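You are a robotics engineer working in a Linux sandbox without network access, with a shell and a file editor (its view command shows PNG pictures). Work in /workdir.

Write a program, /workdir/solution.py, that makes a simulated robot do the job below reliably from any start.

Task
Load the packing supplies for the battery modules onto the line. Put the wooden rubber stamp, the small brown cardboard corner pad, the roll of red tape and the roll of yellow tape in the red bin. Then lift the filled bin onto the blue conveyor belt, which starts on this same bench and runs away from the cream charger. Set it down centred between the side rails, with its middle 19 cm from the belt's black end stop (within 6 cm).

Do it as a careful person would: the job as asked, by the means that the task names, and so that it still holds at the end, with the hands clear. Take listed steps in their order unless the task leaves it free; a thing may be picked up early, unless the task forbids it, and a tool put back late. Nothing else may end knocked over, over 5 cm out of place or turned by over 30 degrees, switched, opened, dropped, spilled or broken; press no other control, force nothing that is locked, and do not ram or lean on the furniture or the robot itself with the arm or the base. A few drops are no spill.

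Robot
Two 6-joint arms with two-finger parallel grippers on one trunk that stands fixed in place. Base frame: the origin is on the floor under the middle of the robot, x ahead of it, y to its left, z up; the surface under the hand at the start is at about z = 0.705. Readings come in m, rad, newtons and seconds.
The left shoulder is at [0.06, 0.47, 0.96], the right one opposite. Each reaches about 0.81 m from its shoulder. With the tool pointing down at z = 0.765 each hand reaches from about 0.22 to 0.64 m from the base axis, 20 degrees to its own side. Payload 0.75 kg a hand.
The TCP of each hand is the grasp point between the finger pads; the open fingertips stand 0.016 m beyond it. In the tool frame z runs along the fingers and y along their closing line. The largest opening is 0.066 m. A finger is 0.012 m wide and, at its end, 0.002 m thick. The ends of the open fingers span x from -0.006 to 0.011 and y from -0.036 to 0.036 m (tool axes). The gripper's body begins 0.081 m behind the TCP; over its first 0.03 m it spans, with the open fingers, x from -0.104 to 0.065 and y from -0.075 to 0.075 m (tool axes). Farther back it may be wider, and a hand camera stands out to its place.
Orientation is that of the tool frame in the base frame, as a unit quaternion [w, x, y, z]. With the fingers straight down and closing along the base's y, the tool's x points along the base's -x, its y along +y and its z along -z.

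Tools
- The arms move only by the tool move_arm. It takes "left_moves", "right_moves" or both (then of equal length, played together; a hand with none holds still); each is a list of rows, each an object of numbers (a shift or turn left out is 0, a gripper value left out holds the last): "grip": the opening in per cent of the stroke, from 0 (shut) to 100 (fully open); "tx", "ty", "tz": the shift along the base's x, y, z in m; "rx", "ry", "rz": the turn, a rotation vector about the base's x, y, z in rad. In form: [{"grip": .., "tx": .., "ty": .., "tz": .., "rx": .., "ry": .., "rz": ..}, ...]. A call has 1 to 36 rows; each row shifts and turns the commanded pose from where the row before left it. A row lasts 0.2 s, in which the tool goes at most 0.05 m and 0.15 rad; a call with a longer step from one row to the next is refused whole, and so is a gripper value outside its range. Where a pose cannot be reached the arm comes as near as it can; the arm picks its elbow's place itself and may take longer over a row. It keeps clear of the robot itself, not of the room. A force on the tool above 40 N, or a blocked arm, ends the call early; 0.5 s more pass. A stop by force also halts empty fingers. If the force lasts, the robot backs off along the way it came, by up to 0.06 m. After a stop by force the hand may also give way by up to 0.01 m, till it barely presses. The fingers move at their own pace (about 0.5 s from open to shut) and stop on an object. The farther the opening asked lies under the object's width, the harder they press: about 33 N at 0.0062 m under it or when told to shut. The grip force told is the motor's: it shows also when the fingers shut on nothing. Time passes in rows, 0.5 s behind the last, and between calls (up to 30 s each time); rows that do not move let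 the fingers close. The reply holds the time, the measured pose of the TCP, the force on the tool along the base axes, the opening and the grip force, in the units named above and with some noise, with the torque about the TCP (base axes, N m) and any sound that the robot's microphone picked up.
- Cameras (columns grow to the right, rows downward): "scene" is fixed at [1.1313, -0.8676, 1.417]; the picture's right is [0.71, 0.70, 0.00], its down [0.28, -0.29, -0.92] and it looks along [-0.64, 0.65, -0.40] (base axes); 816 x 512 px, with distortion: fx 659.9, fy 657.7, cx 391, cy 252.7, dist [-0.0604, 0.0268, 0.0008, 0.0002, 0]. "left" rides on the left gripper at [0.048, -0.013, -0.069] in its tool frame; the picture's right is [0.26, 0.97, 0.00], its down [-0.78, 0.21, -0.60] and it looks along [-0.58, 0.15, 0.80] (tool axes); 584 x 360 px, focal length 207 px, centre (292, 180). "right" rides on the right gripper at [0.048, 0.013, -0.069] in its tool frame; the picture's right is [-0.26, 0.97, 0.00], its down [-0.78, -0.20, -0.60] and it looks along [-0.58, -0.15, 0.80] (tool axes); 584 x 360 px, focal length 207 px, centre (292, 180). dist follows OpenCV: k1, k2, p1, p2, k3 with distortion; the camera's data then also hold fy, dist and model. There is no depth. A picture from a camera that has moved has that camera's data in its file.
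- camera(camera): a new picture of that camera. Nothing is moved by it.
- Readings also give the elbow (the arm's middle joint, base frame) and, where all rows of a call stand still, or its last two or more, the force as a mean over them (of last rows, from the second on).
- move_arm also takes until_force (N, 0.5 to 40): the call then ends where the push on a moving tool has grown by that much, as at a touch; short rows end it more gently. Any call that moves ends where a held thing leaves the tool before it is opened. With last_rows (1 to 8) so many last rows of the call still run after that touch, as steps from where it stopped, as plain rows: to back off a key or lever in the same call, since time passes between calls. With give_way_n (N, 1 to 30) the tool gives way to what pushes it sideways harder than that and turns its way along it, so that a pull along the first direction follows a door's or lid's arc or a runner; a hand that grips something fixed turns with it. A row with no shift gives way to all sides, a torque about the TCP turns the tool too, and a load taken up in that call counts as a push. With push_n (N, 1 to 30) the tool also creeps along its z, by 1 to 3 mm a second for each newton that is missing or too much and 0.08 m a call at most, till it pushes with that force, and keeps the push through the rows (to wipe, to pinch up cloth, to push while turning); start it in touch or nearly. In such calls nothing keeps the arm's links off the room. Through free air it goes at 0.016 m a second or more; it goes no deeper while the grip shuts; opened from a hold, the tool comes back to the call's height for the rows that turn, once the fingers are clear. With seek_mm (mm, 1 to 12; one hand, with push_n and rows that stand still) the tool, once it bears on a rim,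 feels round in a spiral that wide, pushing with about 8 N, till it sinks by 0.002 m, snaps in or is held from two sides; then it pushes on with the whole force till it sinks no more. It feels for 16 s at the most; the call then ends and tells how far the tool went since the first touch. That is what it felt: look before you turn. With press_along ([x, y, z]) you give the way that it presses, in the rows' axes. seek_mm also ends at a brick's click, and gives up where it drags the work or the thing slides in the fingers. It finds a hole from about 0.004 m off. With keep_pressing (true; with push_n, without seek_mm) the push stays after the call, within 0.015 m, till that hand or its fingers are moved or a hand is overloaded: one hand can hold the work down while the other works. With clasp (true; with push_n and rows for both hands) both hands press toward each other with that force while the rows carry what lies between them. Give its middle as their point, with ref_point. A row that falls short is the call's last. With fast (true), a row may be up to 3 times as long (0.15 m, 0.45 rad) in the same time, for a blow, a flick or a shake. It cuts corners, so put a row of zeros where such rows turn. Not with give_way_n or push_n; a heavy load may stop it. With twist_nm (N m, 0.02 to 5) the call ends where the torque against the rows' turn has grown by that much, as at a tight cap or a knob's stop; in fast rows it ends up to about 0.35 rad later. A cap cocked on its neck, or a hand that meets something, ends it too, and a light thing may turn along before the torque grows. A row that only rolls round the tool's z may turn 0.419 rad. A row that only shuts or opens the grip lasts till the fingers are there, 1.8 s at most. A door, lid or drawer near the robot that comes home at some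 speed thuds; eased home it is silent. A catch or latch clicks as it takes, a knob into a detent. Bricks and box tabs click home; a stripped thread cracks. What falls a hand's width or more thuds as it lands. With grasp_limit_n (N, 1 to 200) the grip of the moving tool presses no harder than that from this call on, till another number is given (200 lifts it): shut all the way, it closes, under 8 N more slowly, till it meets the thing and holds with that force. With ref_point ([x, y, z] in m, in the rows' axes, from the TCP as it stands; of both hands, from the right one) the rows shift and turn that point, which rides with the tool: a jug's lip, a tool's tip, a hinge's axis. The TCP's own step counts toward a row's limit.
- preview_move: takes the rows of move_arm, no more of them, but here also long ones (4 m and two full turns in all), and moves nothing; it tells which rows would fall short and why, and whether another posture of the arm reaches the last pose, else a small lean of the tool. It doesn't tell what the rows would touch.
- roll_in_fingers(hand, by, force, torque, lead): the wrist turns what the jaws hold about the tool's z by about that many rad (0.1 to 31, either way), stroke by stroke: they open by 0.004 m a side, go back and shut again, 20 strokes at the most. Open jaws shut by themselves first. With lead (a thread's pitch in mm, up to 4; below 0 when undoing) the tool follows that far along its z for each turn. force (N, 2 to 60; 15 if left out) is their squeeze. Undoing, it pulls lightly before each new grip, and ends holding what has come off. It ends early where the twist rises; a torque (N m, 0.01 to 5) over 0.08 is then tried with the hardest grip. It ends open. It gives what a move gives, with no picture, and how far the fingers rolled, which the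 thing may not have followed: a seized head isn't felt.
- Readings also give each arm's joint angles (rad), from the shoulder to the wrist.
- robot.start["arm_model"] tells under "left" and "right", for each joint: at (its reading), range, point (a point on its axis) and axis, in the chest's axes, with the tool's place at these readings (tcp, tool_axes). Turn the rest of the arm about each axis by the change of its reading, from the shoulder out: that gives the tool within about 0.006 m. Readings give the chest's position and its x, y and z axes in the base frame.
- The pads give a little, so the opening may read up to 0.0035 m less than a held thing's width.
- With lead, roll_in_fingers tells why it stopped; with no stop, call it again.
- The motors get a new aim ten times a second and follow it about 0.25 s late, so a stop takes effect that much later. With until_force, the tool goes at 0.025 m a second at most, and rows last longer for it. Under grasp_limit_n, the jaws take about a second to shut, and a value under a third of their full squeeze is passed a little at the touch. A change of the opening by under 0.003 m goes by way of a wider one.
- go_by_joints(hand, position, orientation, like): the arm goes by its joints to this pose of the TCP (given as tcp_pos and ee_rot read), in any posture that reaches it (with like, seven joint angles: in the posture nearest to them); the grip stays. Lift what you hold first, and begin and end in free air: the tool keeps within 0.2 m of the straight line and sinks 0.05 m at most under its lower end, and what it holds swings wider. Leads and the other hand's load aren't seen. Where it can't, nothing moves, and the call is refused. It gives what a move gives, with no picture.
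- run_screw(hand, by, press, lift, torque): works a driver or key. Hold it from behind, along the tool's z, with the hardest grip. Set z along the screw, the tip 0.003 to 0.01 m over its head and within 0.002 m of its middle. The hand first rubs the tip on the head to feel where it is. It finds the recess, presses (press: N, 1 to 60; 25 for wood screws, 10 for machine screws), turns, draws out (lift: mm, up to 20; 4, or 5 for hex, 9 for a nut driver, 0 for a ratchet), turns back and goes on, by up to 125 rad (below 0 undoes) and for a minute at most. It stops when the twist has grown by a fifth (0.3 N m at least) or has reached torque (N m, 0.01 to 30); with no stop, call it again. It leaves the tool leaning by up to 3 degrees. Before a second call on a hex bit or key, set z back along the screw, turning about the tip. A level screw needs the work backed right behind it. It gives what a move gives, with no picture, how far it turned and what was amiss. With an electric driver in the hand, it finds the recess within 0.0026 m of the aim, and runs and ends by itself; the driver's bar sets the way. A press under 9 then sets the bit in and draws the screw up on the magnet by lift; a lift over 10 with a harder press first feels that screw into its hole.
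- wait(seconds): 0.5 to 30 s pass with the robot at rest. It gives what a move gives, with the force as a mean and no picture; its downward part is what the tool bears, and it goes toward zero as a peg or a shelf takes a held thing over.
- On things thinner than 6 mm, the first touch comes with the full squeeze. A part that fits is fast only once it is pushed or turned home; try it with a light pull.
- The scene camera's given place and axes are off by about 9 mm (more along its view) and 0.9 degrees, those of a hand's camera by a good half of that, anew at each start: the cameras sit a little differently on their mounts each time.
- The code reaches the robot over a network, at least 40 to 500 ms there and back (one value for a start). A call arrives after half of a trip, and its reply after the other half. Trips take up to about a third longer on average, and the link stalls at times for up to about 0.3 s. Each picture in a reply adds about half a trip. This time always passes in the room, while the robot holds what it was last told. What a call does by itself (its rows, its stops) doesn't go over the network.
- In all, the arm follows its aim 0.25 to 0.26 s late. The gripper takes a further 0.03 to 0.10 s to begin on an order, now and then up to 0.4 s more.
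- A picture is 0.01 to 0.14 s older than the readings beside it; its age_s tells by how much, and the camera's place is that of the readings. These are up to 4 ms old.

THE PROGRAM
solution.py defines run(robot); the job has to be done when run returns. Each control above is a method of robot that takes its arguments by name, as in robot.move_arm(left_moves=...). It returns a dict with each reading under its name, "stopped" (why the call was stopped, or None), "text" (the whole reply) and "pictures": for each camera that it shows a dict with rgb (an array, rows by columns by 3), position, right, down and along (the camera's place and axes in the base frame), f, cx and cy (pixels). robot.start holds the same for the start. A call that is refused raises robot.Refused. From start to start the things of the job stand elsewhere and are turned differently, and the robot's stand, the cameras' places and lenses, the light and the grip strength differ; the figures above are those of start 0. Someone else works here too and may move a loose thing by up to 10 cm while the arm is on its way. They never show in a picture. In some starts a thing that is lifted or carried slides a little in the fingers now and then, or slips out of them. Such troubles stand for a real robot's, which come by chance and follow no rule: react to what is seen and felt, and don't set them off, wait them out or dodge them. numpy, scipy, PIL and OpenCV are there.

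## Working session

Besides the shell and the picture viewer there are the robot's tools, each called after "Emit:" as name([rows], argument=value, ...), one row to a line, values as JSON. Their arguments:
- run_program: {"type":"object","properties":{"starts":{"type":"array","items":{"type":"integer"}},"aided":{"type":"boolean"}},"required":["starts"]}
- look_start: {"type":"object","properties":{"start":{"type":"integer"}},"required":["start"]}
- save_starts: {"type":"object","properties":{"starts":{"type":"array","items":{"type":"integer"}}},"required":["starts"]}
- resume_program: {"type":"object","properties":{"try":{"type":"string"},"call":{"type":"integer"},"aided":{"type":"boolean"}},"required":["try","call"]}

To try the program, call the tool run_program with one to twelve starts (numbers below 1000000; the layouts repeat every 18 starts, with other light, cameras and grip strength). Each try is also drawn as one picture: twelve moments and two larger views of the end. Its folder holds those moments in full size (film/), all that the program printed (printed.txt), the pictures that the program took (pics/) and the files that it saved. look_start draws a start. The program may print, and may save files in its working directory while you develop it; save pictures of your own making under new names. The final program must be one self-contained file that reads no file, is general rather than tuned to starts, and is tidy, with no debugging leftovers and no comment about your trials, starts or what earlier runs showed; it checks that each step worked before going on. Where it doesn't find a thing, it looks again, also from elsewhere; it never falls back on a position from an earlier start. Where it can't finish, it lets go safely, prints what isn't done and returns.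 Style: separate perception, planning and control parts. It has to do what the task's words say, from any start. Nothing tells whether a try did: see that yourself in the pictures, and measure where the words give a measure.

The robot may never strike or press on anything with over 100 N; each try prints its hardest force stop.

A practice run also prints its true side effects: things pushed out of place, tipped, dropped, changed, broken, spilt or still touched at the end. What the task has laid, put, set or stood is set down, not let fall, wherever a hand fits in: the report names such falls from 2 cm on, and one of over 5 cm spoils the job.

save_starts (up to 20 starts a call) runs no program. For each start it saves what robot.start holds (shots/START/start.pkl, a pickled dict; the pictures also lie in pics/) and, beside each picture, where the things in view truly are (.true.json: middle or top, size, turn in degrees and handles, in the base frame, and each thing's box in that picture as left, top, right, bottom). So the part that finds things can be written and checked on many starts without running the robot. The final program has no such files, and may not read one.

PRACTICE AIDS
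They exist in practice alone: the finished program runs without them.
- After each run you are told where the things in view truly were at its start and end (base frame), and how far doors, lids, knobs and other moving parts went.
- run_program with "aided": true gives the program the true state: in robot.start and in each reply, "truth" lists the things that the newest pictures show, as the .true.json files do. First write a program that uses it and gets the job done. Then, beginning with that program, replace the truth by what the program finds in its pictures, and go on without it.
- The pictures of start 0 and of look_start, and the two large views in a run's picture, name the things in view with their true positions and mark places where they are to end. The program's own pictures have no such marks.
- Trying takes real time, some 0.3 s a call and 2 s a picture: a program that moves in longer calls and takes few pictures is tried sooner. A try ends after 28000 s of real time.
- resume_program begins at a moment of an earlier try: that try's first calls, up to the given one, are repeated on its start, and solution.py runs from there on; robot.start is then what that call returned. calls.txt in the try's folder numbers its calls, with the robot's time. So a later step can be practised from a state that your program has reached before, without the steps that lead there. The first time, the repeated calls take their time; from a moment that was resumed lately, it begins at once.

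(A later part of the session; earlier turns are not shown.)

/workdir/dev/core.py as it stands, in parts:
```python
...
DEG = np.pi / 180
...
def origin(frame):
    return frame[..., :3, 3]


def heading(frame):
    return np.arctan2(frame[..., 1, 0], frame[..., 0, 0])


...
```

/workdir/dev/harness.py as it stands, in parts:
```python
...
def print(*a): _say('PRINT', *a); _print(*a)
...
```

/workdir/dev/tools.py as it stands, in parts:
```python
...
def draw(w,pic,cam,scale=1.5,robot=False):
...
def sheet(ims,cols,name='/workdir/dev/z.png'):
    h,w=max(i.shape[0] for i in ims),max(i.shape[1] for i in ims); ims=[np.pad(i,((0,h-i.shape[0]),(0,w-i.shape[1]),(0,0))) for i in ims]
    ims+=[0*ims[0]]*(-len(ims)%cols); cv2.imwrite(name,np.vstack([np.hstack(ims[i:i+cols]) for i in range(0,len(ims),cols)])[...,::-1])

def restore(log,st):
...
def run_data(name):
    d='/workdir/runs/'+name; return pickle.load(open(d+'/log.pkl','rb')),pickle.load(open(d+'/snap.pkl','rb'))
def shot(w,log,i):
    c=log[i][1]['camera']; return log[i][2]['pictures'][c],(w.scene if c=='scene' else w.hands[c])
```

Emit:
run_program(starts=[25,26,27,28,29,30,31,32,33], aided=false)

```text
start 25: the program ran to its end; ended at 620 s after 221 calls; force stops 0; side effects: none; picture: runs/016_start25/film.png
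truly, at the start (base frame, m): rubber stamp middle [0.33, -0.128, 0.81], turned 15.0 degrees; reject bin top [0.413, 0.076, 0.775], turned -118.0 degrees; insulating tape middle [0.431, -0.13, 0.78], turned 90.0 degrees; insulating tape middle [0.308, -0.343, 0.714], turned 40.0 degrees; cardboard corner pad middle [0.423, -0.218, 0.714], turned -169.0 degrees; reject bin middle [0.413, 0.076, 0.831], turned -118.0 degrees; conveyor loading spot top [0.515, 0.47, 0.76], turned 90.0 degrees; small wooden pallet middle [0.491, 0.04, 0.738], turned 90.0 degrees
truly, at the end (base frame, m): rubber stamp middle [0.556, 0.385, 0.803], turned 58.0 degrees; reject bin top [0.52, 0.468, 0.764], turned -2.0 degrees; insulating tape middle [0.556, 0.465, 0.773], turned 153.0 degrees; insulating tape middle [0.485, 0.397, 0.773], turned -109.0 degrees; cardboard corner pad middle [0.533, 0.528, 0.773], turned 43.0 degrees; reject bin middle [0.52, 0.468, 0.82], turned -2.0 degrees; conveyor loading spot top [0.515, 0.47, 0.76], turned 90.0 degrees; charger switch middle [0.575, -0.34, 0.769], turned to -45.0 degrees (shut -45.0, open 45.0)
truly, parts that move: charger switch turns from -45 (shut) to 45 (open) degrees: -45 at the start, -45 to -45 on the way, -45 at the end; sprung contact pin slides from 0 (shut) to 3 (open) mm: -0 at the start, -0 to -0 on the way, -0 at the end
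calls 222 real 1339 s cpu 177

start 26: the program ran to its end; ended at 647 s after 240 calls; force stops 0; side effects: none; picture: runs/016_start26/film.png
truly, at the start (base frame, m): rubber stamp middle [0.358, -0.081, 0.81], turned -140.0 degrees; reject bin top [0.467, 0.116, 0.775], turned -96.0 degrees; insulating tape middle [0.466, -0.08, 0.78], turned 90.0 degrees; insulating tape middle [0.311, -0.249, 0.714], turned 150.0 degrees; cardboard corner pad middle [0.601, -0.162, 0.714], turned -14.0 degrees; reject bin middle [0.467, 0.116, 0.831], turned -96.0 degrees; conveyor loading spot top [0.565, 0.52, 0.76], turned 90.0 degrees; small wooden pallet middle [0.526, 0.09, 0.738], turned 90.0 degrees
truly, at the end (base frame, m): rubber stamp middle [0.61, 0.429, 0.803], turned -103.0 degrees; insulating tape middle [0.589, 0.499, 0.773], turned 85.0 degrees; insulating tape middle [0.534, 0.442, 0.773], turned 68.0 degrees; cardboard corner pad middle [0.571, 0.576, 0.773], turned 29.0 degrees; reject bin middle [0.57, 0.516, 0.82], turned 0.0 degrees
truly, parts that move: charger switch turns from -45 (shut) to 45 (open) degrees: -45 at the start, -45 to -45 on the way, -45 at the end; sprung contact pin slides from 0 (shut) to 3 (open) mm: -0 at the start, -0 to -0 on the way, -0 at the end; kitchen scale tare button slides from 0 (shut) to 2 (open) mm: -0 at the start, -0 to -0 on the way, -0 at the end
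Setback: the yellow tape has moved.
calls 241 real 1367 s cpu 175

start 27: the program ran to its end; ended at 566 s after 248 calls; force stops 0; side effects: none; picture: runs/016_start27/film.png
truly, at the start (base frame, m): rubber stamp middle [0.34, -0.115, 0.81], turned 90.0 degrees; reject bin top [0.4, 0.08, 0.775], turned -180.0 degrees; insulating tape middle [0.43, -0.13, 0.78], turned 90.0 degrees; insulating tape middle [0.34, -0.22, 0.714], turned 90.0 degrees; cardboard corner pad middle [0.45, -0.23, 0.714], turned -180.0 degrees; reject bin middle [0.4, 0.08, 0.831], turned -180.0 degrees; conveyor loading spot top [0.565, 0.47, 0.76], turned 90.0 degrees; small wooden pallet middle [0.49, 0.04, 0.738], turned 90.0 degrees
truly, at the end (base frame, m): rubber stamp middle [0.598, 0.372, 0.803], turned 119.0 degrees; insulating tape middle [0.597, 0.446, 0.773], turned 138.0 degrees; insulating tape middle [0.532, 0.387, 0.773], turned -16.0 degrees; cardboard corner pad middle [0.566, 0.508, 0.773], turned 30.0 degrees; reject bin middle [0.564, 0.461, 0.82], turned 0.0 degrees; sprung contact pin middle [0.515, -0.37, 0.754], slid to -0.0 (shut 0.0, open 0.003)
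truly, parts that move: charger switch turns from -45 (shut) to 45 (open) degrees: -45 at the start, -45 to -45 on the way, -45 at the end; sprung contact pin slides from 0 (shut) to 3 (open) mm: -0 at the start, -0 to -0 on the way, -0 at the end
Setback: the hand did not get into line with the red tape.
calls 249 real 1275 s cpu 168

start 28: the program ran to its end; ended at 508 s after 217 calls; force stops 0; side effects: none; picture: runs/016_start28/film.png
truly, at the start (base frame, m): rubber stamp middle [0.371, -0.123, 0.81], turned -119.0 degrees; reject bin top [0.438, 0.067, 0.775], turned 108.0 degrees; insulating tape middle [0.461, -0.13, 0.78], turned 90.0 degrees; insulating tape middle [0.347, -0.263, 0.714], turned -27.0 degrees; cardboard corner pad middle [0.542, -0.228, 0.714], turned 17.0 degrees; reject bin middle [0.438, 0.067, 0.831], turned 108.0 degrees; conveyor loading spot top [0.565, 0.47, 0.76], turned 90.0 degrees
truly, at the end (base frame, m): rubber stamp middle [0.605, 0.39, 0.803], turned -90.0 degrees; insulating tape middle [0.603, 0.464, 0.773], turned 134.0 degrees; insulating tape middle [0.536, 0.396, 0.773], turned -130.0 degrees; cardboard corner pad middle [0.578, 0.526, 0.773], turned -149.0 degrees; reject bin middle [0.568, 0.465, 0.82], turned -179.0 degrees; sprung contact pin middle [0.515, -0.37, 0.754], slid to -0.0 (shut 0.0, open 0.003)
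truly, parts that move: charger switch turns from -45 (shut) to 45 (open) degrees: -45 at the start, -45 to -45 on the way, -45 at the end; sprung contact pin slides from 0 (shut) to 3 (open) mm: -0 at the start, -0 to -0 on the way, -0 at the end; kitchen scale tare button slides from 0 (shut) to 2 (open) mm: -0 at the start, -0 to -0 on the way, -0 at the end
calls 218 real 1135 s cpu 140

start 29: the program ran to its end; ended at 604 s after 258 calls; force stops 2, the hardest at 40 N; side effects: none; picture: runs/016_start29/film.png
truly, at the start (base frame, m): rubber stamp middle [0.416, -0.132, 0.81], turned 23.0 degrees; reject bin top [0.577, 0.053, 0.775], turned -66.0 degrees; insulating tape middle [0.516, -0.13, 0.78], turned 90.0 degrees; insulating tape middle [0.309, -0.185, 0.714], turned 49.0 degrees; cardboard corner pad middle [0.564, -0.204, 0.714], turned 7.0 degrees; reject bin middle [0.577, 0.053, 0.831], turned -66.0 degrees; conveyor loading spot top [0.465, 0.47, 0.76], turned 90.0 degrees
truly, at the end (base frame, m): rubber stamp middle [0.524, 0.379, 0.803], turned 90.0 degrees; reject bin top [0.474, 0.455, 0.764], turned 0.0 degrees; insulating tape middle [0.511, 0.453, 0.773], turned 161.0 degrees; insulating tape middle [0.439, 0.377, 0.773], turned -87.0 degrees; cardboard corner pad middle [0.486, 0.516, 0.773], turned -150.0 degrees; reject bin middle [0.474, 0.455, 0.82], turned 0.0 degrees; conveyor loading spot top [0.465, 0.47, 0.76], turned 90.0 degrees; charger switch middle [0.525, -0.34, 0.769], turned to -45.0 degrees (shut -45.0, open 45.0); rag middle [0.68, 0.39, 0.708], its own corners [[0.743, 0.327, 0.706], [0.744, 0.332, 0.708], [0.74, 0.332, 0.709], [0.737, 0.328, 0.711]], 27% lying open
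truly, parts that move: charger switch turns from -45 (shut) to 45 (open) degrees: -45 at the start, -45 to -45 on the way, -45 at the end; kitchen scale tare button slides from 0 (shut) to 2 (open) mm: -0 at the start, -0 to -0 on the way, -0 at the end; sprung contact pin slides from 0 (shut) to 3 (open) mm: -0 at the start, -0 to -0 on the way, -0 at the end
Setback: the left arm was stopped in row 3 (left hand): the force on the tool passed its limit at 40 N (the readings are from after the stop); the commanded pose is now the measured one.
Setback: the left arm was stopped in row 3 (left hand): the force on the tool passed its limit at 40 N (the readings are from after the stop); the commanded pose is now the measured one.
Setback: the corner pad is not where it was.
calls 259 real 1329 s cpu 170

start 30: the program ran to its end; ended at 495 s after 211 calls; force stops 0; side effects: none; picture: runs/016_start30/film.png
truly, at the start (base frame, m): rubber stamp middle [0.388, -0.113, 0.81], turned 31.0 degrees; reject bin top [0.493, 0.121, 0.775], turned -73.0 degrees; insulating tape middle [0.471, -0.13, 0.78], turned 90.0 degrees; insulating tape middle [0.286, -0.237, 0.714], turned -47.0 degrees; cardboard corner pad middle [0.555, -0.229, 0.714], turned -16.0 degrees; reject bin middle [0.493, 0.121, 0.831], turned -73.0 degrees; conveyor loading spot top [0.515, 0.47, 0.76], turned 90.0 degrees; small wooden pallet middle [0.531, 0.04, 0.738], turned 90.0 degrees
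truly, at the end (base frame, m): rubber stamp middle [0.557, 0.369, 0.803], turned 59.0 degrees; reject bin top [0.524, 0.454, 0.764], turned -1.0 degrees; insulating tape middle [0.555, 0.453, 0.773], turned 136.0 degrees; insulating tape middle [0.485, 0.381, 0.773], turned 174.0 degrees; cardboard corner pad middle [0.523, 0.514, 0.773], turned -151.0 degrees; reject bin middle [0.524, 0.454, 0.82], turned -1.0 degrees; conveyor loading spot top [0.515, 0.47, 0.76], turned 90.0 degrees
truly, parts that move: charger switch turns from -45 (shut) to 45 (open) degrees: -45 at the start, -45 to -45 on the way, -45 at the end; sprung contact pin slides from 0 (shut) to 3 (open) mm: -0 at the start, -0 to -0 on the way, -0 at the end; kitchen scale tare button slides from 0 (shut) to 2 (open) mm: -0 at the start, -0 to -0 on the way, -0 at the end
calls 212 real 1108 s cpu 134

start 31: the program ran to its end; ended at 519 s after 247 calls; force stops 0; side effects: none; picture: runs/016_start31/film.png
truly, at the start (base frame, m): rubber stamp middle [0.404, -0.083, 0.81], turned 81.0 degrees; reject bin top [0.519, 0.152, 0.775], turned -54.0 degrees; insulating tape middle [0.516, -0.08, 0.78], turned 90.0 degrees; insulating tape middle [0.402, -0.22, 0.714], turned 94.0 degrees; cardboard corner pad middle [0.559, -0.171, 0.714], turned 98.0 degrees; reject bin middle [0.519, 0.152, 0.831], turned -54.0 degrees
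truly, at the end (base frame, m): rubber stamp middle [0.658, 0.421, 0.803], turned 118.0 degrees; insulating tape middle [0.641, 0.499, 0.773], turned 171.0 degrees; cardboard corner pad middle [0.623, 0.569, 0.773], turned -151.0 degrees; reject bin middle [0.621, 0.513, 0.82], turned -1.0 degrees
truly, parts that move: charger switch turns from -45 (shut) to 45 (open) degrees: -45 at the start, -45 to -45 on the way, -45 at the end; sprung contact pin slides from 0 (shut) to 3 (open) mm: -0 at the start, -0 to -0 on the way, -0 at the end
calls 248 real 1160 s cpu 134

start 32: the program ran to its end; ended at 520 s after 208 calls; force stops 0; side effects: none; picture: runs/016_start32/film.png
truly, at the start (base frame, m): rubber stamp middle [0.307, -0.13, 0.81], turned -169.0 degrees; reject bin top [0.399, 0.042, 0.775], turned -85.0 degrees; insulating tape middle [0.389, -0.13, 0.78], turned 90.0 degrees; insulating tape middle [0.268, -0.339, 0.714], turned -50.0 degrees; cardboard corner pad middle [0.417, -0.233, 0.714], turned -161.0 degrees; reject bin middle [0.399, 0.042, 0.831], turned -85.0 degrees; small wooden pallet middle [0.449, 0.04, 0.738], turned 90.0 degrees; charger switch middle [0.525, -0.34, 0.769], turned to -45.0 degrees (shut -45.0, open 45.0)
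truly, at the end (base frame, m): rubber stamp middle [0.511, 0.374, 0.803], turned -119.0 degrees; reject bin top [0.473, 0.463, 0.764], turned 0.0 degrees; insulating tape middle [0.493, 0.446, 0.773], turned 90.0 degrees; insulating tape middle [0.447, 0.393, 0.773], turned -106.0 degrees; cardboard corner pad middle [0.472, 0.507, 0.773], turned -1.0 degrees; reject bin middle [0.473, 0.463, 0.82], turned 0.0 degrees; conveyor loading spot top [0.465, 0.47, 0.76], turned 90.0 degrees; charger switch middle [0.525, -0.34, 0.769], turned to -45.0 degrees (shut -45.0, open 45.0); rag middle [0.68, 0.39, 0.708], its own corners [[0.743, 0.327, 0.706], [0.744, 0.332, 0.708], [0.74, 0.332, 0.709], [0.737, 0.328, 0.711]], 27% lying open
truly, parts that move: charger switch turns from -45 (shut) to 45 (open) degrees: -45 at the start, -45 to -45 on the way, -45 at the end; sprung contact pin slides from 0 (shut) to 3 (open) mm: -0 at the start, -0 to -0 on the way, -0 at the end; kitchen scale tare button slides from 0 (shut) to 2 (open) mm: -0 at the start, -0 to -0 on the way, -0 at the end
calls 209 real 1201 s cpu 187

start 33: the program ran to its end; ended at 974 s after 420 calls; force stops 0; side effects: reject bin tipped; insulating tape on the floor; stamp on the floor; card scrap on the floor; picture: runs/016_start33/film.png
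truly, at the start (base frame, m): rubber stamp middle [0.512, -0.131, 0.81], turned -135.0 degrees; reject bin top [0.588, 0.029, 0.775], turned 92.0 degrees; insulating tape middle [0.606, -0.13, 0.78], turned 90.0 degrees; insulating tape middle [0.401, -0.296, 0.714], turned -129.0 degrees; cardboard corner pad middle [0.676, -0.223, 0.714], turned -27.0 degrees; reject bin middle [0.588, 0.029, 0.831], turned 92.0 degrees; conveyor loading spot top [0.615, 0.47, 0.76], turned 90.0 degrees
truly, at the end (base frame, m): rubber stamp middle [0.03, 0.572, 0.016], turned -10.0 degrees; insulating tape middle [0.614, -0.129, 0.78], turned 90.0 degrees; insulating tape middle [0.048, 0.366, 0.009], turned 6.0 degrees; cardboard corner pad middle [-0.162, 0.374, 0.009], turned 56.0 degrees; reject bin middle [0.287, 0.426, 0.083], turned -175.0 degrees; conveyor loading spot top [0.615, 0.47, 0.76], turned 90.0 degrees
truly, parts that move: charger switch turns from -45 (shut) to 45 (open) degrees: -45 at the start, -45 to -45 on the way, -45 at the end; sprung contact pin slides from 0 (shut) to 3 (open) mm: -0 at the start, -0 to -0 on the way, -0 at the end
Setback: the red tape is not where it was.
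Setback: the red tape is not where it was.
Not finished, as the red bin was not found: the red tape is not in the bin, the yellow tape is not in the bin, the filled bin is not in its place on the conveyor.
calls 421 real 1860 s cpu 268
```

```bash
cd /workdir/runs/016_start33; ls; grep -n "PRINT\|STOP\|ound\|heard" trace.txt | cut -c1-200; awk 'NR>=95' trace.txt | grep -v "^  pick\|^  place" | head -150 | cut -c1-150
```

```text
calls.txt
film
film.png
log.pkl
pics
printed.txt
snap.pkl
solution.py
trace.txt
234:PRINT Setback: the red tape is not where it was.
284:   [260] heard: thud, thud, thud
286:PRINT Setback: the red tape is not where it was.
335:PRINT stray bin True (0.531,0.136,0.830) tilt 0 []
339:PRINT stray bin True (0.531,0.136,0.830) tilt 0 []
343:PRINT stray bin True (0.531,0.136,0.830) tilt 0 []
347:PRINT stray bin True (0.531,0.136,0.830) tilt 0 []
351:PRINT stray bin True (0.531,0.136,0.830) tilt 0 []
355:PRINT stray bin True (0.531,0.136,0.830) tilt 0 []
359:PRINT stray bin True (0.531,0.136,0.830) tilt 0 []
363:PRINT stray bin True (0.531,0.136,0.830) tilt 0 []
367:PRINT stray bin True (0.531,0.136,0.830) tilt 0 []
371:PRINT stray bin True (0.531,0.136,0.830) tilt 0 []
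375:PRINT stray bin True (0.531,0.136,0.830) tilt 0 []
380:PRINT stray bin True (0.531,0.136,0.830) tilt 0 []
384:PRINT stray bin True (0.531,0.136,0.830) tilt 0 []
388:PRINT stray bin True (0.531,0.136,0.830) tilt 0 []
392:PRINT stray bin True (0.531,0.136,0.830) tilt 0 []
396:PRINT stray bin True (0.531,0.136,0.830) tilt 0 []
400:PRINT stray bin True (0.531,0.136,0.830) tilt 0 []
404:PRINT stray bin True (0.531,0.136,0.830) tilt 0 []
409:PRINT stray bin True (0.531,0.136,0.830) tilt 0 []
413:PRINT stray bin True (0.531,0.136,0.830) tilt 0 []
417:PRINT stray bin True (0.531,0.136,0.830) tilt 0 []
421:PRINT stray bin True (0.531,0.136,0.830) tilt 0 []
423:PRINT Not finished, as the red bin was not found: the red tape is not in the bin, the yellow tape is not in the bin, the filled bin is not in its place on the conveyor.
   [75] look left : bin cha pad red yel
   [76] approach left (0.451,0.109,0.849,-121,-0.279,-40.2) err (-0.2,0.4,1.4) (0.1,-0.3,-0.0) F (6,-2,5)
   [77] approach left (0.451,0.109,0.832,-121,-0.279,-40.2) err (0.1,-1.6,2.0) (-0.3,0.1,0.2) F (3,-2,7)
   [78] descend left (0.451,0.109,0.832,-121,-0.279,-40.2) err (0.1,-1.6,2.0) (-0.3,-0.0,0.1) F (-5,3,8)
   [79] grip left 0.056 -> 0.0558 0 N
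   [81] look left rubber stamp: bin cha sta
  slide corner pad right cost 25.8 [-0.22  0.    0.  ]
  slide corner pad right cost 25.8 [-0.22  0.    0.  ]
   [82] travel left (0.38,0.44,1.03,0,0,0) err (-1.0,-0.4,3.4) (-0.1,-0.3,-0.3) F (-12,0,-7)
   [84] travel right (0.669,-0.234,0.823,182,-0.00388,30) err (2.0,-1.1,-1.4) (-0.4,0.6,-0.2) F (3,2,5)
   [85] grip right 0.000 -> 0.0000 21 N
   [86] look right corner pad: pal pad
  slide corner pad right cost 24.6 [-0.08  0.    0.  ]
   [88] travel right (0.674,-0.237,0.801,17,0.0086,-30) err (-1.6,1.7,4.1) (-0.4,0.6,0.2) F (3,1,6)
   [89] grip right 0.000 -> 0.0000 21 N
   [90] look right corner pad: pal pad yel
  slide corner pad right cost 25.3 [-0.06  0.    0.  ]
   [91] approach right (0.673,-0.236,0.772,17,0.00794,-30) err (-0.5,-1.0,0.7) (0.3,0.3,-0.1) F (-4,-2,5)
   [92] look right corner pad: pal pad
   [93] approach right (0.671,-0.236,0.742,16.9,-0.00778,-30) err (2.0,0.8,1.8) (-0.1,-0.6,-0.1) F (-17,-8,7)
   [94] drag right (0.627,-0.234,0.740) time: 242.6 | left_tcp_pos: [0.3745, 0.4423, 1.0302] | left_ee_rot: [0.005, 0.006, 1.0, 0.003] | left_ft_force
   [96] look right corner pad: pal pad yel
  slide corner pad right cost 19.9 [-0.14  0.    0.  ]
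   [97] travel right (0.611,-0.233,0.819,-27.7,7.99,-10) err (-0.1,-1.2,0.1) (-0.2,0.4,0.1) F (-24,-10,1)
   [98] grip right 0.063 -> 0.0626 0 N
   [99] look right corner pad: cha pad yel
   [101] travel right (0.622,-0.232,0.819,153,-7.99,10) err (-5.0,-1.5,-14.2) (-0.8,1.4,0.1) F (13,7,-1)
   [102] grip right 0.063 -> 0.0626 0 N
   [103] look right corner pad: pal pad yel
   [106] approach right (0.606,-0.23,0.763,153,-7.99,9.99) err (0.9,-0.3,0.5) (-0.4,0.1,-0.3) F (-21,-12,4)
   [107] look right corner pad: pad yel
   [110] approach right (0.606,-0.23,0.75,153,-8,9.99) err (-0.3,0.5,-1.2) (0.2,0.1,-0.2) F (23,11,-8)
   [111] approach right (0.606,-0.23,0.728,153,-8,9.99) err (0.4,1.3,2.5) (0.0,-0.3,0.3) F (-19,-9,7)
   [112] descend right (0.606,-0.23,0.728,153,-8,9.99) err (0.7,0.1,0.6) (-0.1,-0.1,0.2) F (-15,-6,5)
   [113] grip right 0.000 -> 0.0500 30 N
   [115] travel right (0.483,-0.0627,0.845,149,-8,10.1) err (1.3,2.5,3.0) (-0.0,-0.5,0.0) F (-4,-6,3)
   [116] look scene red bin: bin pal con cha red yel
   [117] look right : bin
   [118] approach right (0.483,-0.0628,0.81,149,-8,10.1) err (-0.4,-1.6,0.0) (-0.3,0.0,-0.3) F (-3,-3,3)
   [119] approach right (0.483,-0.0628,0.793,149,-8,10.1) err (0.4,-0.5,2.1) (0.2,0.0,-0.2) F (1,3,7)
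   [120] descend right (0.483,-0.0628,0.793,149,-8,10.1) err (0.5,2.7,1.0) (0.5,-0.7,0.4) F (-3,-4,4)
   [121] grip right 0.063 -> 0.0629 0 N
   [123] look right corner pad: bin pal pad
  slide corner pad right cost 11.0 [-0.02  0.    0.  ]
   [125] travel right (0.23,-0.51,1,-60,0,0) err (1.6,-1.0,2.9) (0.4,0.8,-0.4) F (12,-2,2)
   [127] travel left (0.483,-0.0582,0.842,-30.9,0.0312,-40) err (-1.7,0.1,-1.8) (0.3,-0.0,0.3) F (3,-7,5)
   [128] grip left 0.063 -> 0.0626 0 N
   [129] look left corner pad: bin pal cha pad yel
   [130] approach left (0.484,-0.0573,0.827,-30.2,-0.00443,-39.8) err (-0.2,-2.8,-0.6) (-0.4,-0.1,-0.6) F (-15,22,3)
   [131] look left corner pad: bin pal cha pad yel
   [134] approach left (0.484,-0.0566,0.814,-29.9,-0.0012,-39.8) err (0.5,0.6,-1.1) (0.2,-0.0,-0.2) F (-14,20,4)
   [135] approach left (0.484,-0.0565,0.792,-29.9,-0.0012,-39.8) err (0.5,-0.5,-0.1) (0.2,0.2,0.2) F (-8,15,6)
   [135] descend left (0.484,-0.0565,0.792,-29.9,-0.0012,-39.8) err (0.5,-0.5,-0.1) (0.2,0.2,0.2) F (-8,15,6)
   [136] grip left 0.000 -> 0.0490 30 N
   [138] travel left (0.578,0.146,0.942,-0.156,-0.24,-40) err (1.7,-0.4,1.0) (-0.1,0.0,0.4) F (4,-4,6)
   [139] look scene red bin: bin pal con cha red yel
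   [140] look left : bin pal
   [141] approach left (0.579,0.144,0.812,-0.427,-0.291,-40) err (-1.2,0.9,-1.3) (0.2,0.1,0.1) F (3,-3,5)
   [142] approach left (0.579,0.144,0.795,-0.427,-0.291,-40) err (-0.2,-0.4,-0.7) (-0.0,0.2,-0.3) F (-14,11,5)
   [142] descend left (0.579,0.144,0.795,-0.427,-0.291,-40) err (-0.2,-0.4,-0.7) (-0.0,0.2,-0.3) F (-14,11,5)
   [143] grip left 0.063 -> 0.0629 0 N
   [145] look left corner pad: pad
   [146] travel left (0.38,0.44,1.03,0,0,0) err (-0.0,0.5,1.4) (0.2,-0.4,0.1) F (15,-3,4)
   [148] travel right (0.423,-0.297,0.813,88.5,-0.00715,30) err (2.4,1.3,0.4) (0.5,0.4,0.3) F (1,2,4)
   [149] grip right 0.036 -> 0.0360 0 N
   [150] look right red tape: cha red
   [152] approach right (0.426,-0.298,0.758,88.4,-0.00548,30) err (-1.4,-0.3,-1.8) (-0.1,-0.4,0.1) F (4,2,4)
   [153] look right red tape: red
   [158] approach right (0.426,-0.298,0.745,88.4,-0.00518,30) err (-0.8,-0.3,-0.5) (-0.3,-0.1,0.4) F (10,6,-7)
   [159] approach right (0.426,-0.298,0.723,88.4,-0.00518,30) err (0.8,-1.2,1.8) (-0.0,-0.2,-0.2) F (-11,-8,9)
   [160] descend right (0.426,-0.298,0.723,88.4,-0.00518,30) err (1.5,0.3,1.3) (0.4,0.0,0.4) F (-10,-9,11)
   [161] grip right 0.000 -> 0.0156 30 N
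   [164] travel right (0.476,-0.0163,0.838,-89.9,0.028,29.6) err (0.7,-0.4,0.3) (-1.0,1.1,0.0) F (4,3,-7)
   [165] look scene red bin: bin pal con cha yel
   [166] look right : bin pal
   [167] approach right (0.476,-0.0164,0.803,-89.9,0.0383,29.6) err (0.4,0.9,2.4) (0.2,-0.7,0.2) F (2,3,4)
   [168] approach right (0.476,-0.0164,0.786,-89.9,0.0383,29.6) err (2.9,2.2,8.7) (1.0,-0.5,-0.1) F (-15,-13,9)
   [168] descend right (0.476,-0.0164,0.786,-89.9,0.0383,29.6) err (2.9,2.2,8.7) (1.0,-0.5,-0.1) F (-15,-13,9)
   [169] grip right 0.036 -> 0.0357 0 N
   [171] look right red tape: bin pal red
   [172] travel right (0.23,-0.51,1,-60,0,0) err (-2.6,2.7,1.9) (0.5,0.9,-0.0) F (11,-0,2)
   [173] travel left (0.478,-0.0115,0.883,-90.3,9.34,-21.5) err (1.6,-0.9,-5.3) (0.2,-0.2,-0.4) F (6,-5,6)
   [174] grip left 0.036 -> 0.0360 0 N
   [175] look left red tape: pal cha red yel
   [177] travel left (0.482,-0.000871,0.884,75.4,-17.8,11.2) err (1.7,0.5,0.9) (0.1,0.3,0.4) F (1,-0,4)
   [178] grip left 0.036 -> 0.0360 0 N
   [179] look left red tape: bin pal red
   [180] travel left (0.38,0.44,1.03,0,0,0) err (2.2,-1.0,3.5) (-0.3,0.3,-0.2) F (15,-3,6)
   [182] travel right (0.523,-0.0313,0.856,45.4,-0.111,-30.1) err (2.6,-1.4,1.2) (0.3,-0.1,0.4) F (2,2,6)
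   [183] grip right 0.036 -> 0.0357 0 N
   [184] look right red tape: bin pal red yel
   [185] approach right (0.523,-0.032,0.827,45,-0.0961,-30.1) err (-1.0,1.1,-1.6) (-0.0,0.0,0.3) F (4,4,5)
   [186] look right red tape: bin pal red yel
   [187] approach right (0.522,-0.0316,0.814,45.4,-0.0792,-30.1) err (0.8,0.2,1.2) (0.1,-0.1,-0.0) F (2,3,5)
   [188] approach right (0.522,-0.0316,0.792,45.4,-0.0792,-30.1) err (-0.3,-0.9,0.1) (0.1,-0.1,-0.0) F (3,3,5)
   [188] descend right (0.522,-0.0316,0.792,45.4,-0.0792,-30.1) err (-0.3,-0.9,0.1) (0.1,-0.1,-0.0) F (3,3,5)
   [189] grip right 0.000 -> 0.0156 30 N
   [191] travel right (0.517,-0.0278,0.841,44.6,0.158,-30) err (-0.6,-1.3,-2.5) (-0.2,0.2,0.4) F (15,15,-7)
   [192] look scene red bin: bin pal con cha yel
   [193] look right : bin pal yel
   [194] approach right (0.517,-0.0278,0.806,44.5,0.153,-30) err (-0.3,0.7,2.6) (0.1,-0.2,-0.2) F (3,3,4)
   [195] approach right (0.517,-0.0278,0.789,44.5,0.153,-30) err (-0.4,0.5,2.5) (0.1,-0.2,0.3) F (-2,-2,8)
   [196] descend right (0.517,-0.0278,0.789,44.5,0.153,-30) err (1.2,0.8,2.8) (0.1,-0.0,-0.1) F (-15,-15,6)
   [197] grip right 0.036 -> 0.0364 0 N
   [199] look right red tape: bin pal red yel
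   [200] travel right (0.23,-0.51,1,-60,0,0) err (-1.9,3.7,0.4) (-0.0,-0.1,0.3) F (12,-0,3)
   [201] travel left (0.479,-0.00945,0.882,-89.8,9.27,-21.5) err (2.3,-0.3,-2.9) (0.3,-0.2,0.2) F (7,-6,6)
   [202] grip left 0.036 -> 0.0360 0 N
   [203] look left red tape: pal cha red yel
   [209] approach left (0.478,-0.0103,0.828,-90,8.01,-20) err (0.5,3.9,-4.9) (0.6,0.3,0.6) F (1,-0,-2)
   [210] look left red tape: cha red?
PRINT Setback: the red tape is not where it was.
   [212] look scene red tape: bin pal con cha red yel
   [213] travel left (0.38,0.44,1.03,0,0,0) err (1.9,-1.9,1.8) (0.1,-0.2,-0.0) F (15,-2,2)
   [214] travel right (0.42,-0.0965,0.993,46,0,0) err (1.0,-2.0,9.7) (0.6,-1.0,0.0) F (11,10,6)
   [215] grip right 0.066 -> 0.0660 0 N
   [216] look right red tape: bin pal cha red yel
   [217] travel right (0.518,-0.0306,0.855,44.9,-0.101,-30) err (0.4,-0.4,-9.9) (-0.5,1.4,0.1) F (2,3,6)
   [218] grip right 0.036 -> 0.0360 0 N
   [219] look right red tape: bin pal red yel
   [220] approach right (0.518,-0.0303,0.827,43.3,-0.0785,-30.2) err (0.6,1.2,3.8) (-0.0,-0.3,-0.0) F (3,2,5)
   [221] look right red tape: bin pal red yel
   [222] approach right (0.517,-0.0306,0.814,42.1,-0.0365,-30.2) err (0.0,0.4,-0.3) (0.0,0.1,-0.1) F (3,2,5)
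   [223] approach right (0.517,-0.0306,0.792,42.1,-0.0365,-30.2) err (-1.3,0.6,-0.9) (-0.0,0.0,0.1) F (4,3,6)
   [223] descend right (0.517,-0.0306,0.792,42.1,-0.0365,-30.2) err (-1.3,0.6,-0.9) (-0.0,0.0,0.1) F (4,3,6)
   [224] grip right 0.000 -> 0.0150 30 N
   [226] travel right (0.52,-0.0813,0.839,59.5,0.0893,-30.4) err (2.8,-2.3,0.4) (0.0,-0.1,-0.4) F (16,13,-7)
   [227] look scene red bin: bin pal con cha yel
   [228] look right : bin pal yel
   [229] approach right (0.52,-0.0812,0.804,59.4,0.0901,-30.4) err (-0.5,-0.2,0.6) (-0.2,-0.2,-0.2) F (3,1,5)
   [230] approach right (0.52,-0.0812,0.787,59.4,0.0901,-30.4) err (1.5,1.7,4.4) (0.6,-0.3,0.1) F (-10,-6,6)
   [231] descend right (0.52,-0.0812,0.787,59.4,0.0901,-30.4) err (3.0,0.5,2.8) (0.5,-0.5,-0.6) F (15,8,8)
   [232] grip right 0.036 -> 0.0360 0 N
   [234] look right red tape: bin pal red yel
   [235] travel right (0.23,-0.51,1,-60,0,0) err (-1.3,0.8,2.2) (-0.1,0.1,-0.1) F (10,0,1)
   [237] travel left (0.481,-0.077,0.842,-61,7.96,-40) err (-0.0,0.1,-2.7) (0.4,-0.1,-0.2) F (4,-6,5)
   [238] grip left 0.036 -> 0.0360 0 N
   [239] look left red tape: pal cha red yel
   [240] approach left (0.479,-0.077,0.827,-62,7.97,-40.1) err (1.7,-0.7,2.0) (-0.1,0.1,-0.2) F (4,-6,5)
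   [241] look left red tape: pal cha red yel
   [245] approach left (0.479,-0.0765,0.814,-63.2,7.95,-40.2) err (-0.4,0.3,0.3) (-0.1,-0.3,0.1) F (5,-7,4)
   [246] approach left (0.479,-0.0765,0.792,-63.2,7.95,-40.2) err (1.1,-0.6,0.8) (-0.1,-0.0,0.1) F (-17,20,5)
   [246] descend left (0.479,-0.0765,0.792,-63.2,7.95,-40.2) err (1.1,-0.6,0.8) (-0.1,-0.0,0.1) F (-17,20,5)
   [247] grip left 0.000 -> 0.0150 30 N
   [249] travel left (0.44,0.133,0.944,-11.1,8.36,-40.2) err (-2.0,-1.7,1.5) (-0.4,-0.4,0.0) F (10,-15,-3)
   [250] look scene red bin: bin pal con cha yel
   [251] look left : bin pal con sta pad yel
   [256] approach left (0.439,0.143,0.814,-11.4,8.32,-40.2) err (2.0,0.4,1.4) (0.2,-0.2,-0.1) F (-18,15,16)
   [257] approach left (0.439,0.143,0.797,-11.4,8.32,-40.2) err (-3.3,-1.7,-2.6) (0.4,0.1,-0.6) F (-8,-2,14)
   [258] descend left (0.439,0.143,0.797,-11.4,8.32,-40.2) err (-0.2,0.2,-1.4) (-0.3,0.3,-0.0) F (-7,-4,-2)
```

View /workdir/runs/016_start33/film.png

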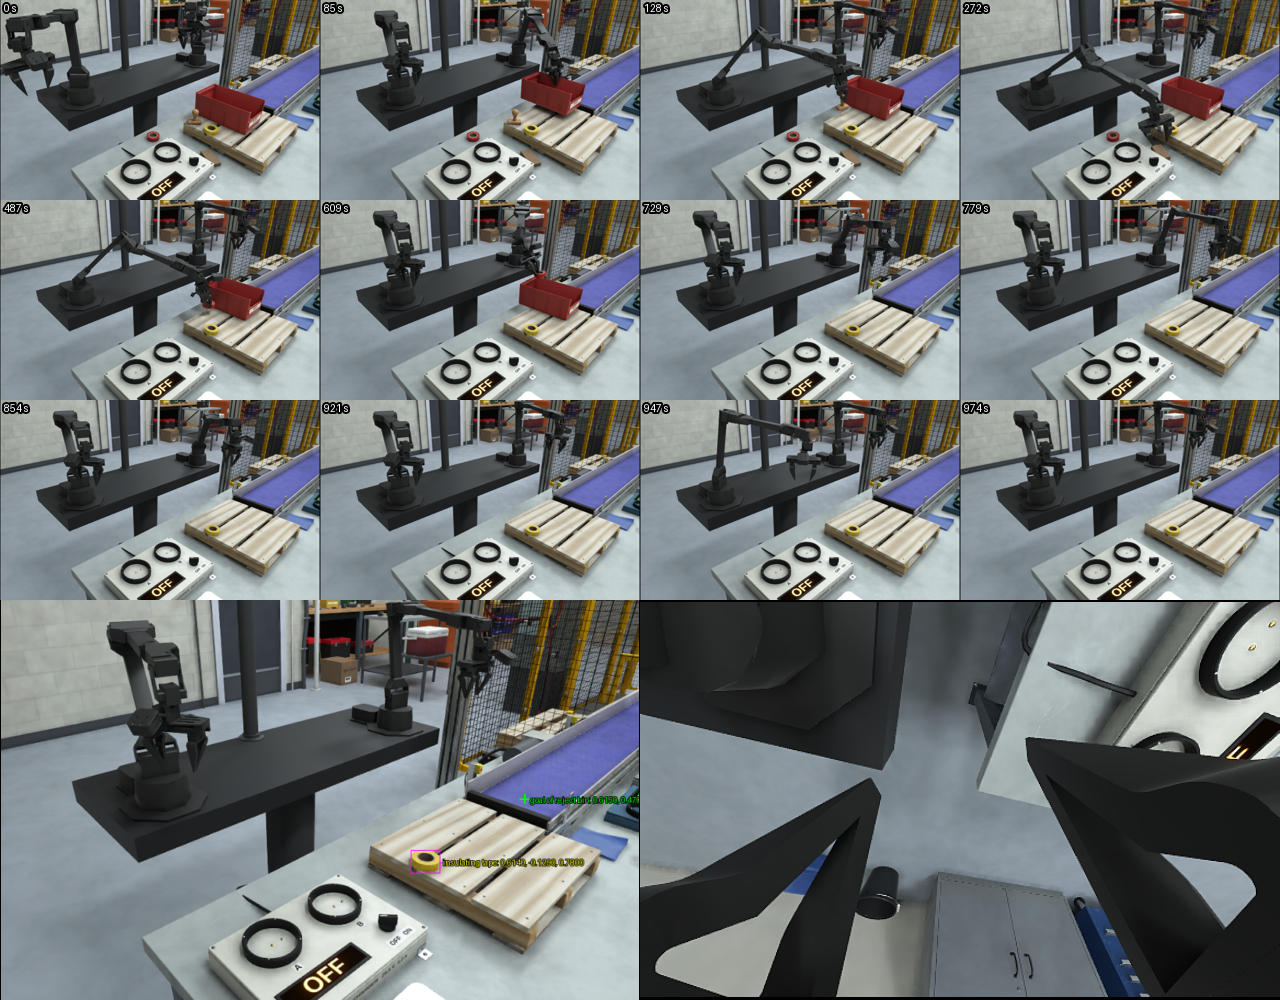

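```bash
cd /workdir/dev; export OMP_NUM_THREADS=1; python - <<'E'
from tools import *
log,S=run_data('016_start33')
for i in range(249,263):
    n,k,r=log[i]; rows=k.get('left_moves',[])
    print(i,n,len(rows),np.array([[x.get(c,0) for c in ('tx','ty','tz')] for x in rows]).sum(0) if rows else '',r.get('left_tcp_pos'),r.get('left_ft_force'),r.get('left_width'),[l for l in r['text'].split('\n') if 'heard' in l])
w=restore(log,S[251])
for t in w.things: print(t.name,origin(t.frame),heading(t.frame)/DEG)
ims=[]
for i in (250,251,261):
    w=restore(log,S[i]); pic,cam=shot(w,log,i); im=draw(w,pic,cam,scale=2 if cam is w.scene else 1.2); ims.append(im[300:732,900:1600] if cam is w.scene else im)
ims.append(cv2.resize(log[139][2]['pictures']['scene']['rgb'],None,fx=2,fy=2)[300:732,900:1600])
sheet(ims,2)
E
grep -n "place\|pick" ../runs/016_start33/trace.txt | cut -c1-120 | tail -32
```

```text
249 move_arm 20 [-0.046  0.215  0.113] [0.4343, 0.1347, 0.9461] [10.2, -14.9, -2.8] 0.0143 []
250 camera 0  None None None []
251 camera 0  None None None []
252 move_arm 17 [ 0.001  0.009 -0.15 ] [0.4343, 0.1353, 0.8203] [-6.6, -2.0, 12.0] 0.0143 []
253 move_arm 1 [ 0.001  0.01  -0.006] [0.4327, 0.1404, 0.8141] [-5.7, -8.2, 8.9] 0.0143 []
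254 move_arm 1 [0.006 0.003 0.019] [0.4358, 0.1484, 0.8173] [-2.2, -7.7, -2.3] 0.0143 []
255 move_arm 1 [-0.001 -0.008 -0.015] [0.4374, 0.147, 0.8169] [-17.6, 14.2, 17.0] 0.0143 []
256 move_arm 1 [-0.002 -0.002 -0.002] [0.4373, 0.1457, 0.8167] [-17.5, 15.4, 16.3] 0.0143 []
257 move_arm 3 [-0.005  0.004 -0.023] [0.4327, 0.1434, 0.7962] [-7.9, -1.7, 13.7] 0.0129 []
258 move_arm 1 [ 0.012 -0.005  0.025] [0.435, 0.1452, 0.7968] [-7.3, -3.8, -1.7] 0.0129 []
259 move_arm 1 [0 0 0] [0.434, 0.1441, 0.7971] [-1.9, 0.3, 1.8] 0.036 []
260 move_arm 9 [-0.001  0.005  0.091] [0.4408, 0.156, 0.8819] [-2.3, 2.2, -9.6] 0.036 ['heard: thud, thud, thud']
261 camera 0  None None None []
262 move_arm 6 [-0.001  0.002  0.05 ] [0.4419, 0.1562, 0.9308] [0.0, 0.7, -8.7] 0.036 []
red bin [0.532 0.136 0.77 ] -86.43614891832296
pallet [0.67  0.031 0.703] -0.4787822692401438
conveyor [0.624 0.458 0.708] -0.2692046213286049
charger [ 0.615 -0.462  0.705] -0.47836216476090204
rubber stamp [0.451 0.096 0.774] 11.901222233290214
corner pad [0.594 0.14  0.773] 3.46591126770103
red tape [0.444 0.155 0.921] -116.11015169345902
yellow tape [ 0.608 -0.137  0.77 ] 3.7779765188365744
140:  place corner pad right cost 10.7 gap 13 (0.501,-0.068,0.770)
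146:  pick corner pad left cost 7.0 gap 13 (-20,0,23)
148:  pick corner pad left cost 7.0 gap 13 (-20,0,23)
153:  pick corner pad left cost 6.6 gap 13 (-20,0,23)
160:  place corner pad left cost 4.9 gap 3 (0.596,0.147,0.774)
164:  place corner pad left cost 5.5 gap 1 (0.597,0.145,0.774)
170:  pick red tape right cost 14.5 gap 15 (25,8,18)
171:  pick red tape right cost 14.5 gap 15 (25,8,18)
176:  pick red tape right cost 14.0 gap 15 (25,8,18)
183:  place red tape right cost 13.4 gap 13 (0.501,-0.008,0.769)
187:  place red tape right cost 13.0 gap 13 (0.501,-0.008,0.769)
193:  pick red tape left cost 13.1 gap -1 (26,-0,23)
194:  pick red tape left cost 13.1 gap -1 (26,-0,23)
199:  pick red tape left cost 13.3 gap 3 (25,-12,23)
203:  pick red tape right cost 13.5 gap 14 (-16,19,21)
208:  pick red tape right cost 13.0 gap 14 (-16,19,21)
215:  place red tape right cost 11.1 gap 14 (0.502,-0.008,0.769)
219:  place red tape right cost 11.1 gap 14 (0.502,-0.008,0.769)
225:  pick red tape left cost 13.1 gap -1 (26,-0,23)
226:  pick red tape left cost 13.1 gap -1 (26,-0,23)
231:  pick red tape left cost 12.9 gap -1 (26,-0,23)
240:  pick red tape right cost 13.7 gap 14 (-16,19,21)
241:  pick red tape right cost 13.7 gap 14 (-16,19,21)
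245:  pick red tape right cost 13.3 gap 14 (-16,19,21)
252:  place red tape right cost 15.6 gap 14 (0.501,-0.068,0.769)
256:  place red tape right cost 15.1 gap 14 (0.501,-0.068,0.769)
262:  pick red tape left cost 13.2 gap 10 (26,3,22)
263:  pick red tape left cost 13.2 gap 10 (26,3,22)
268:  pick red tape left cost 12.7 gap 10 (26,3,22)
275:  place red tape left cost 9.6 gap -2 (0.446,0.156,0.774)
279:  place red tape left cost 9.7 gap -2 (0.446,0.167,0.775)
423:PRINT Not finished, as the red bin was not found: the red tape is not in the bin, the yellow tape is not in the bin,
```

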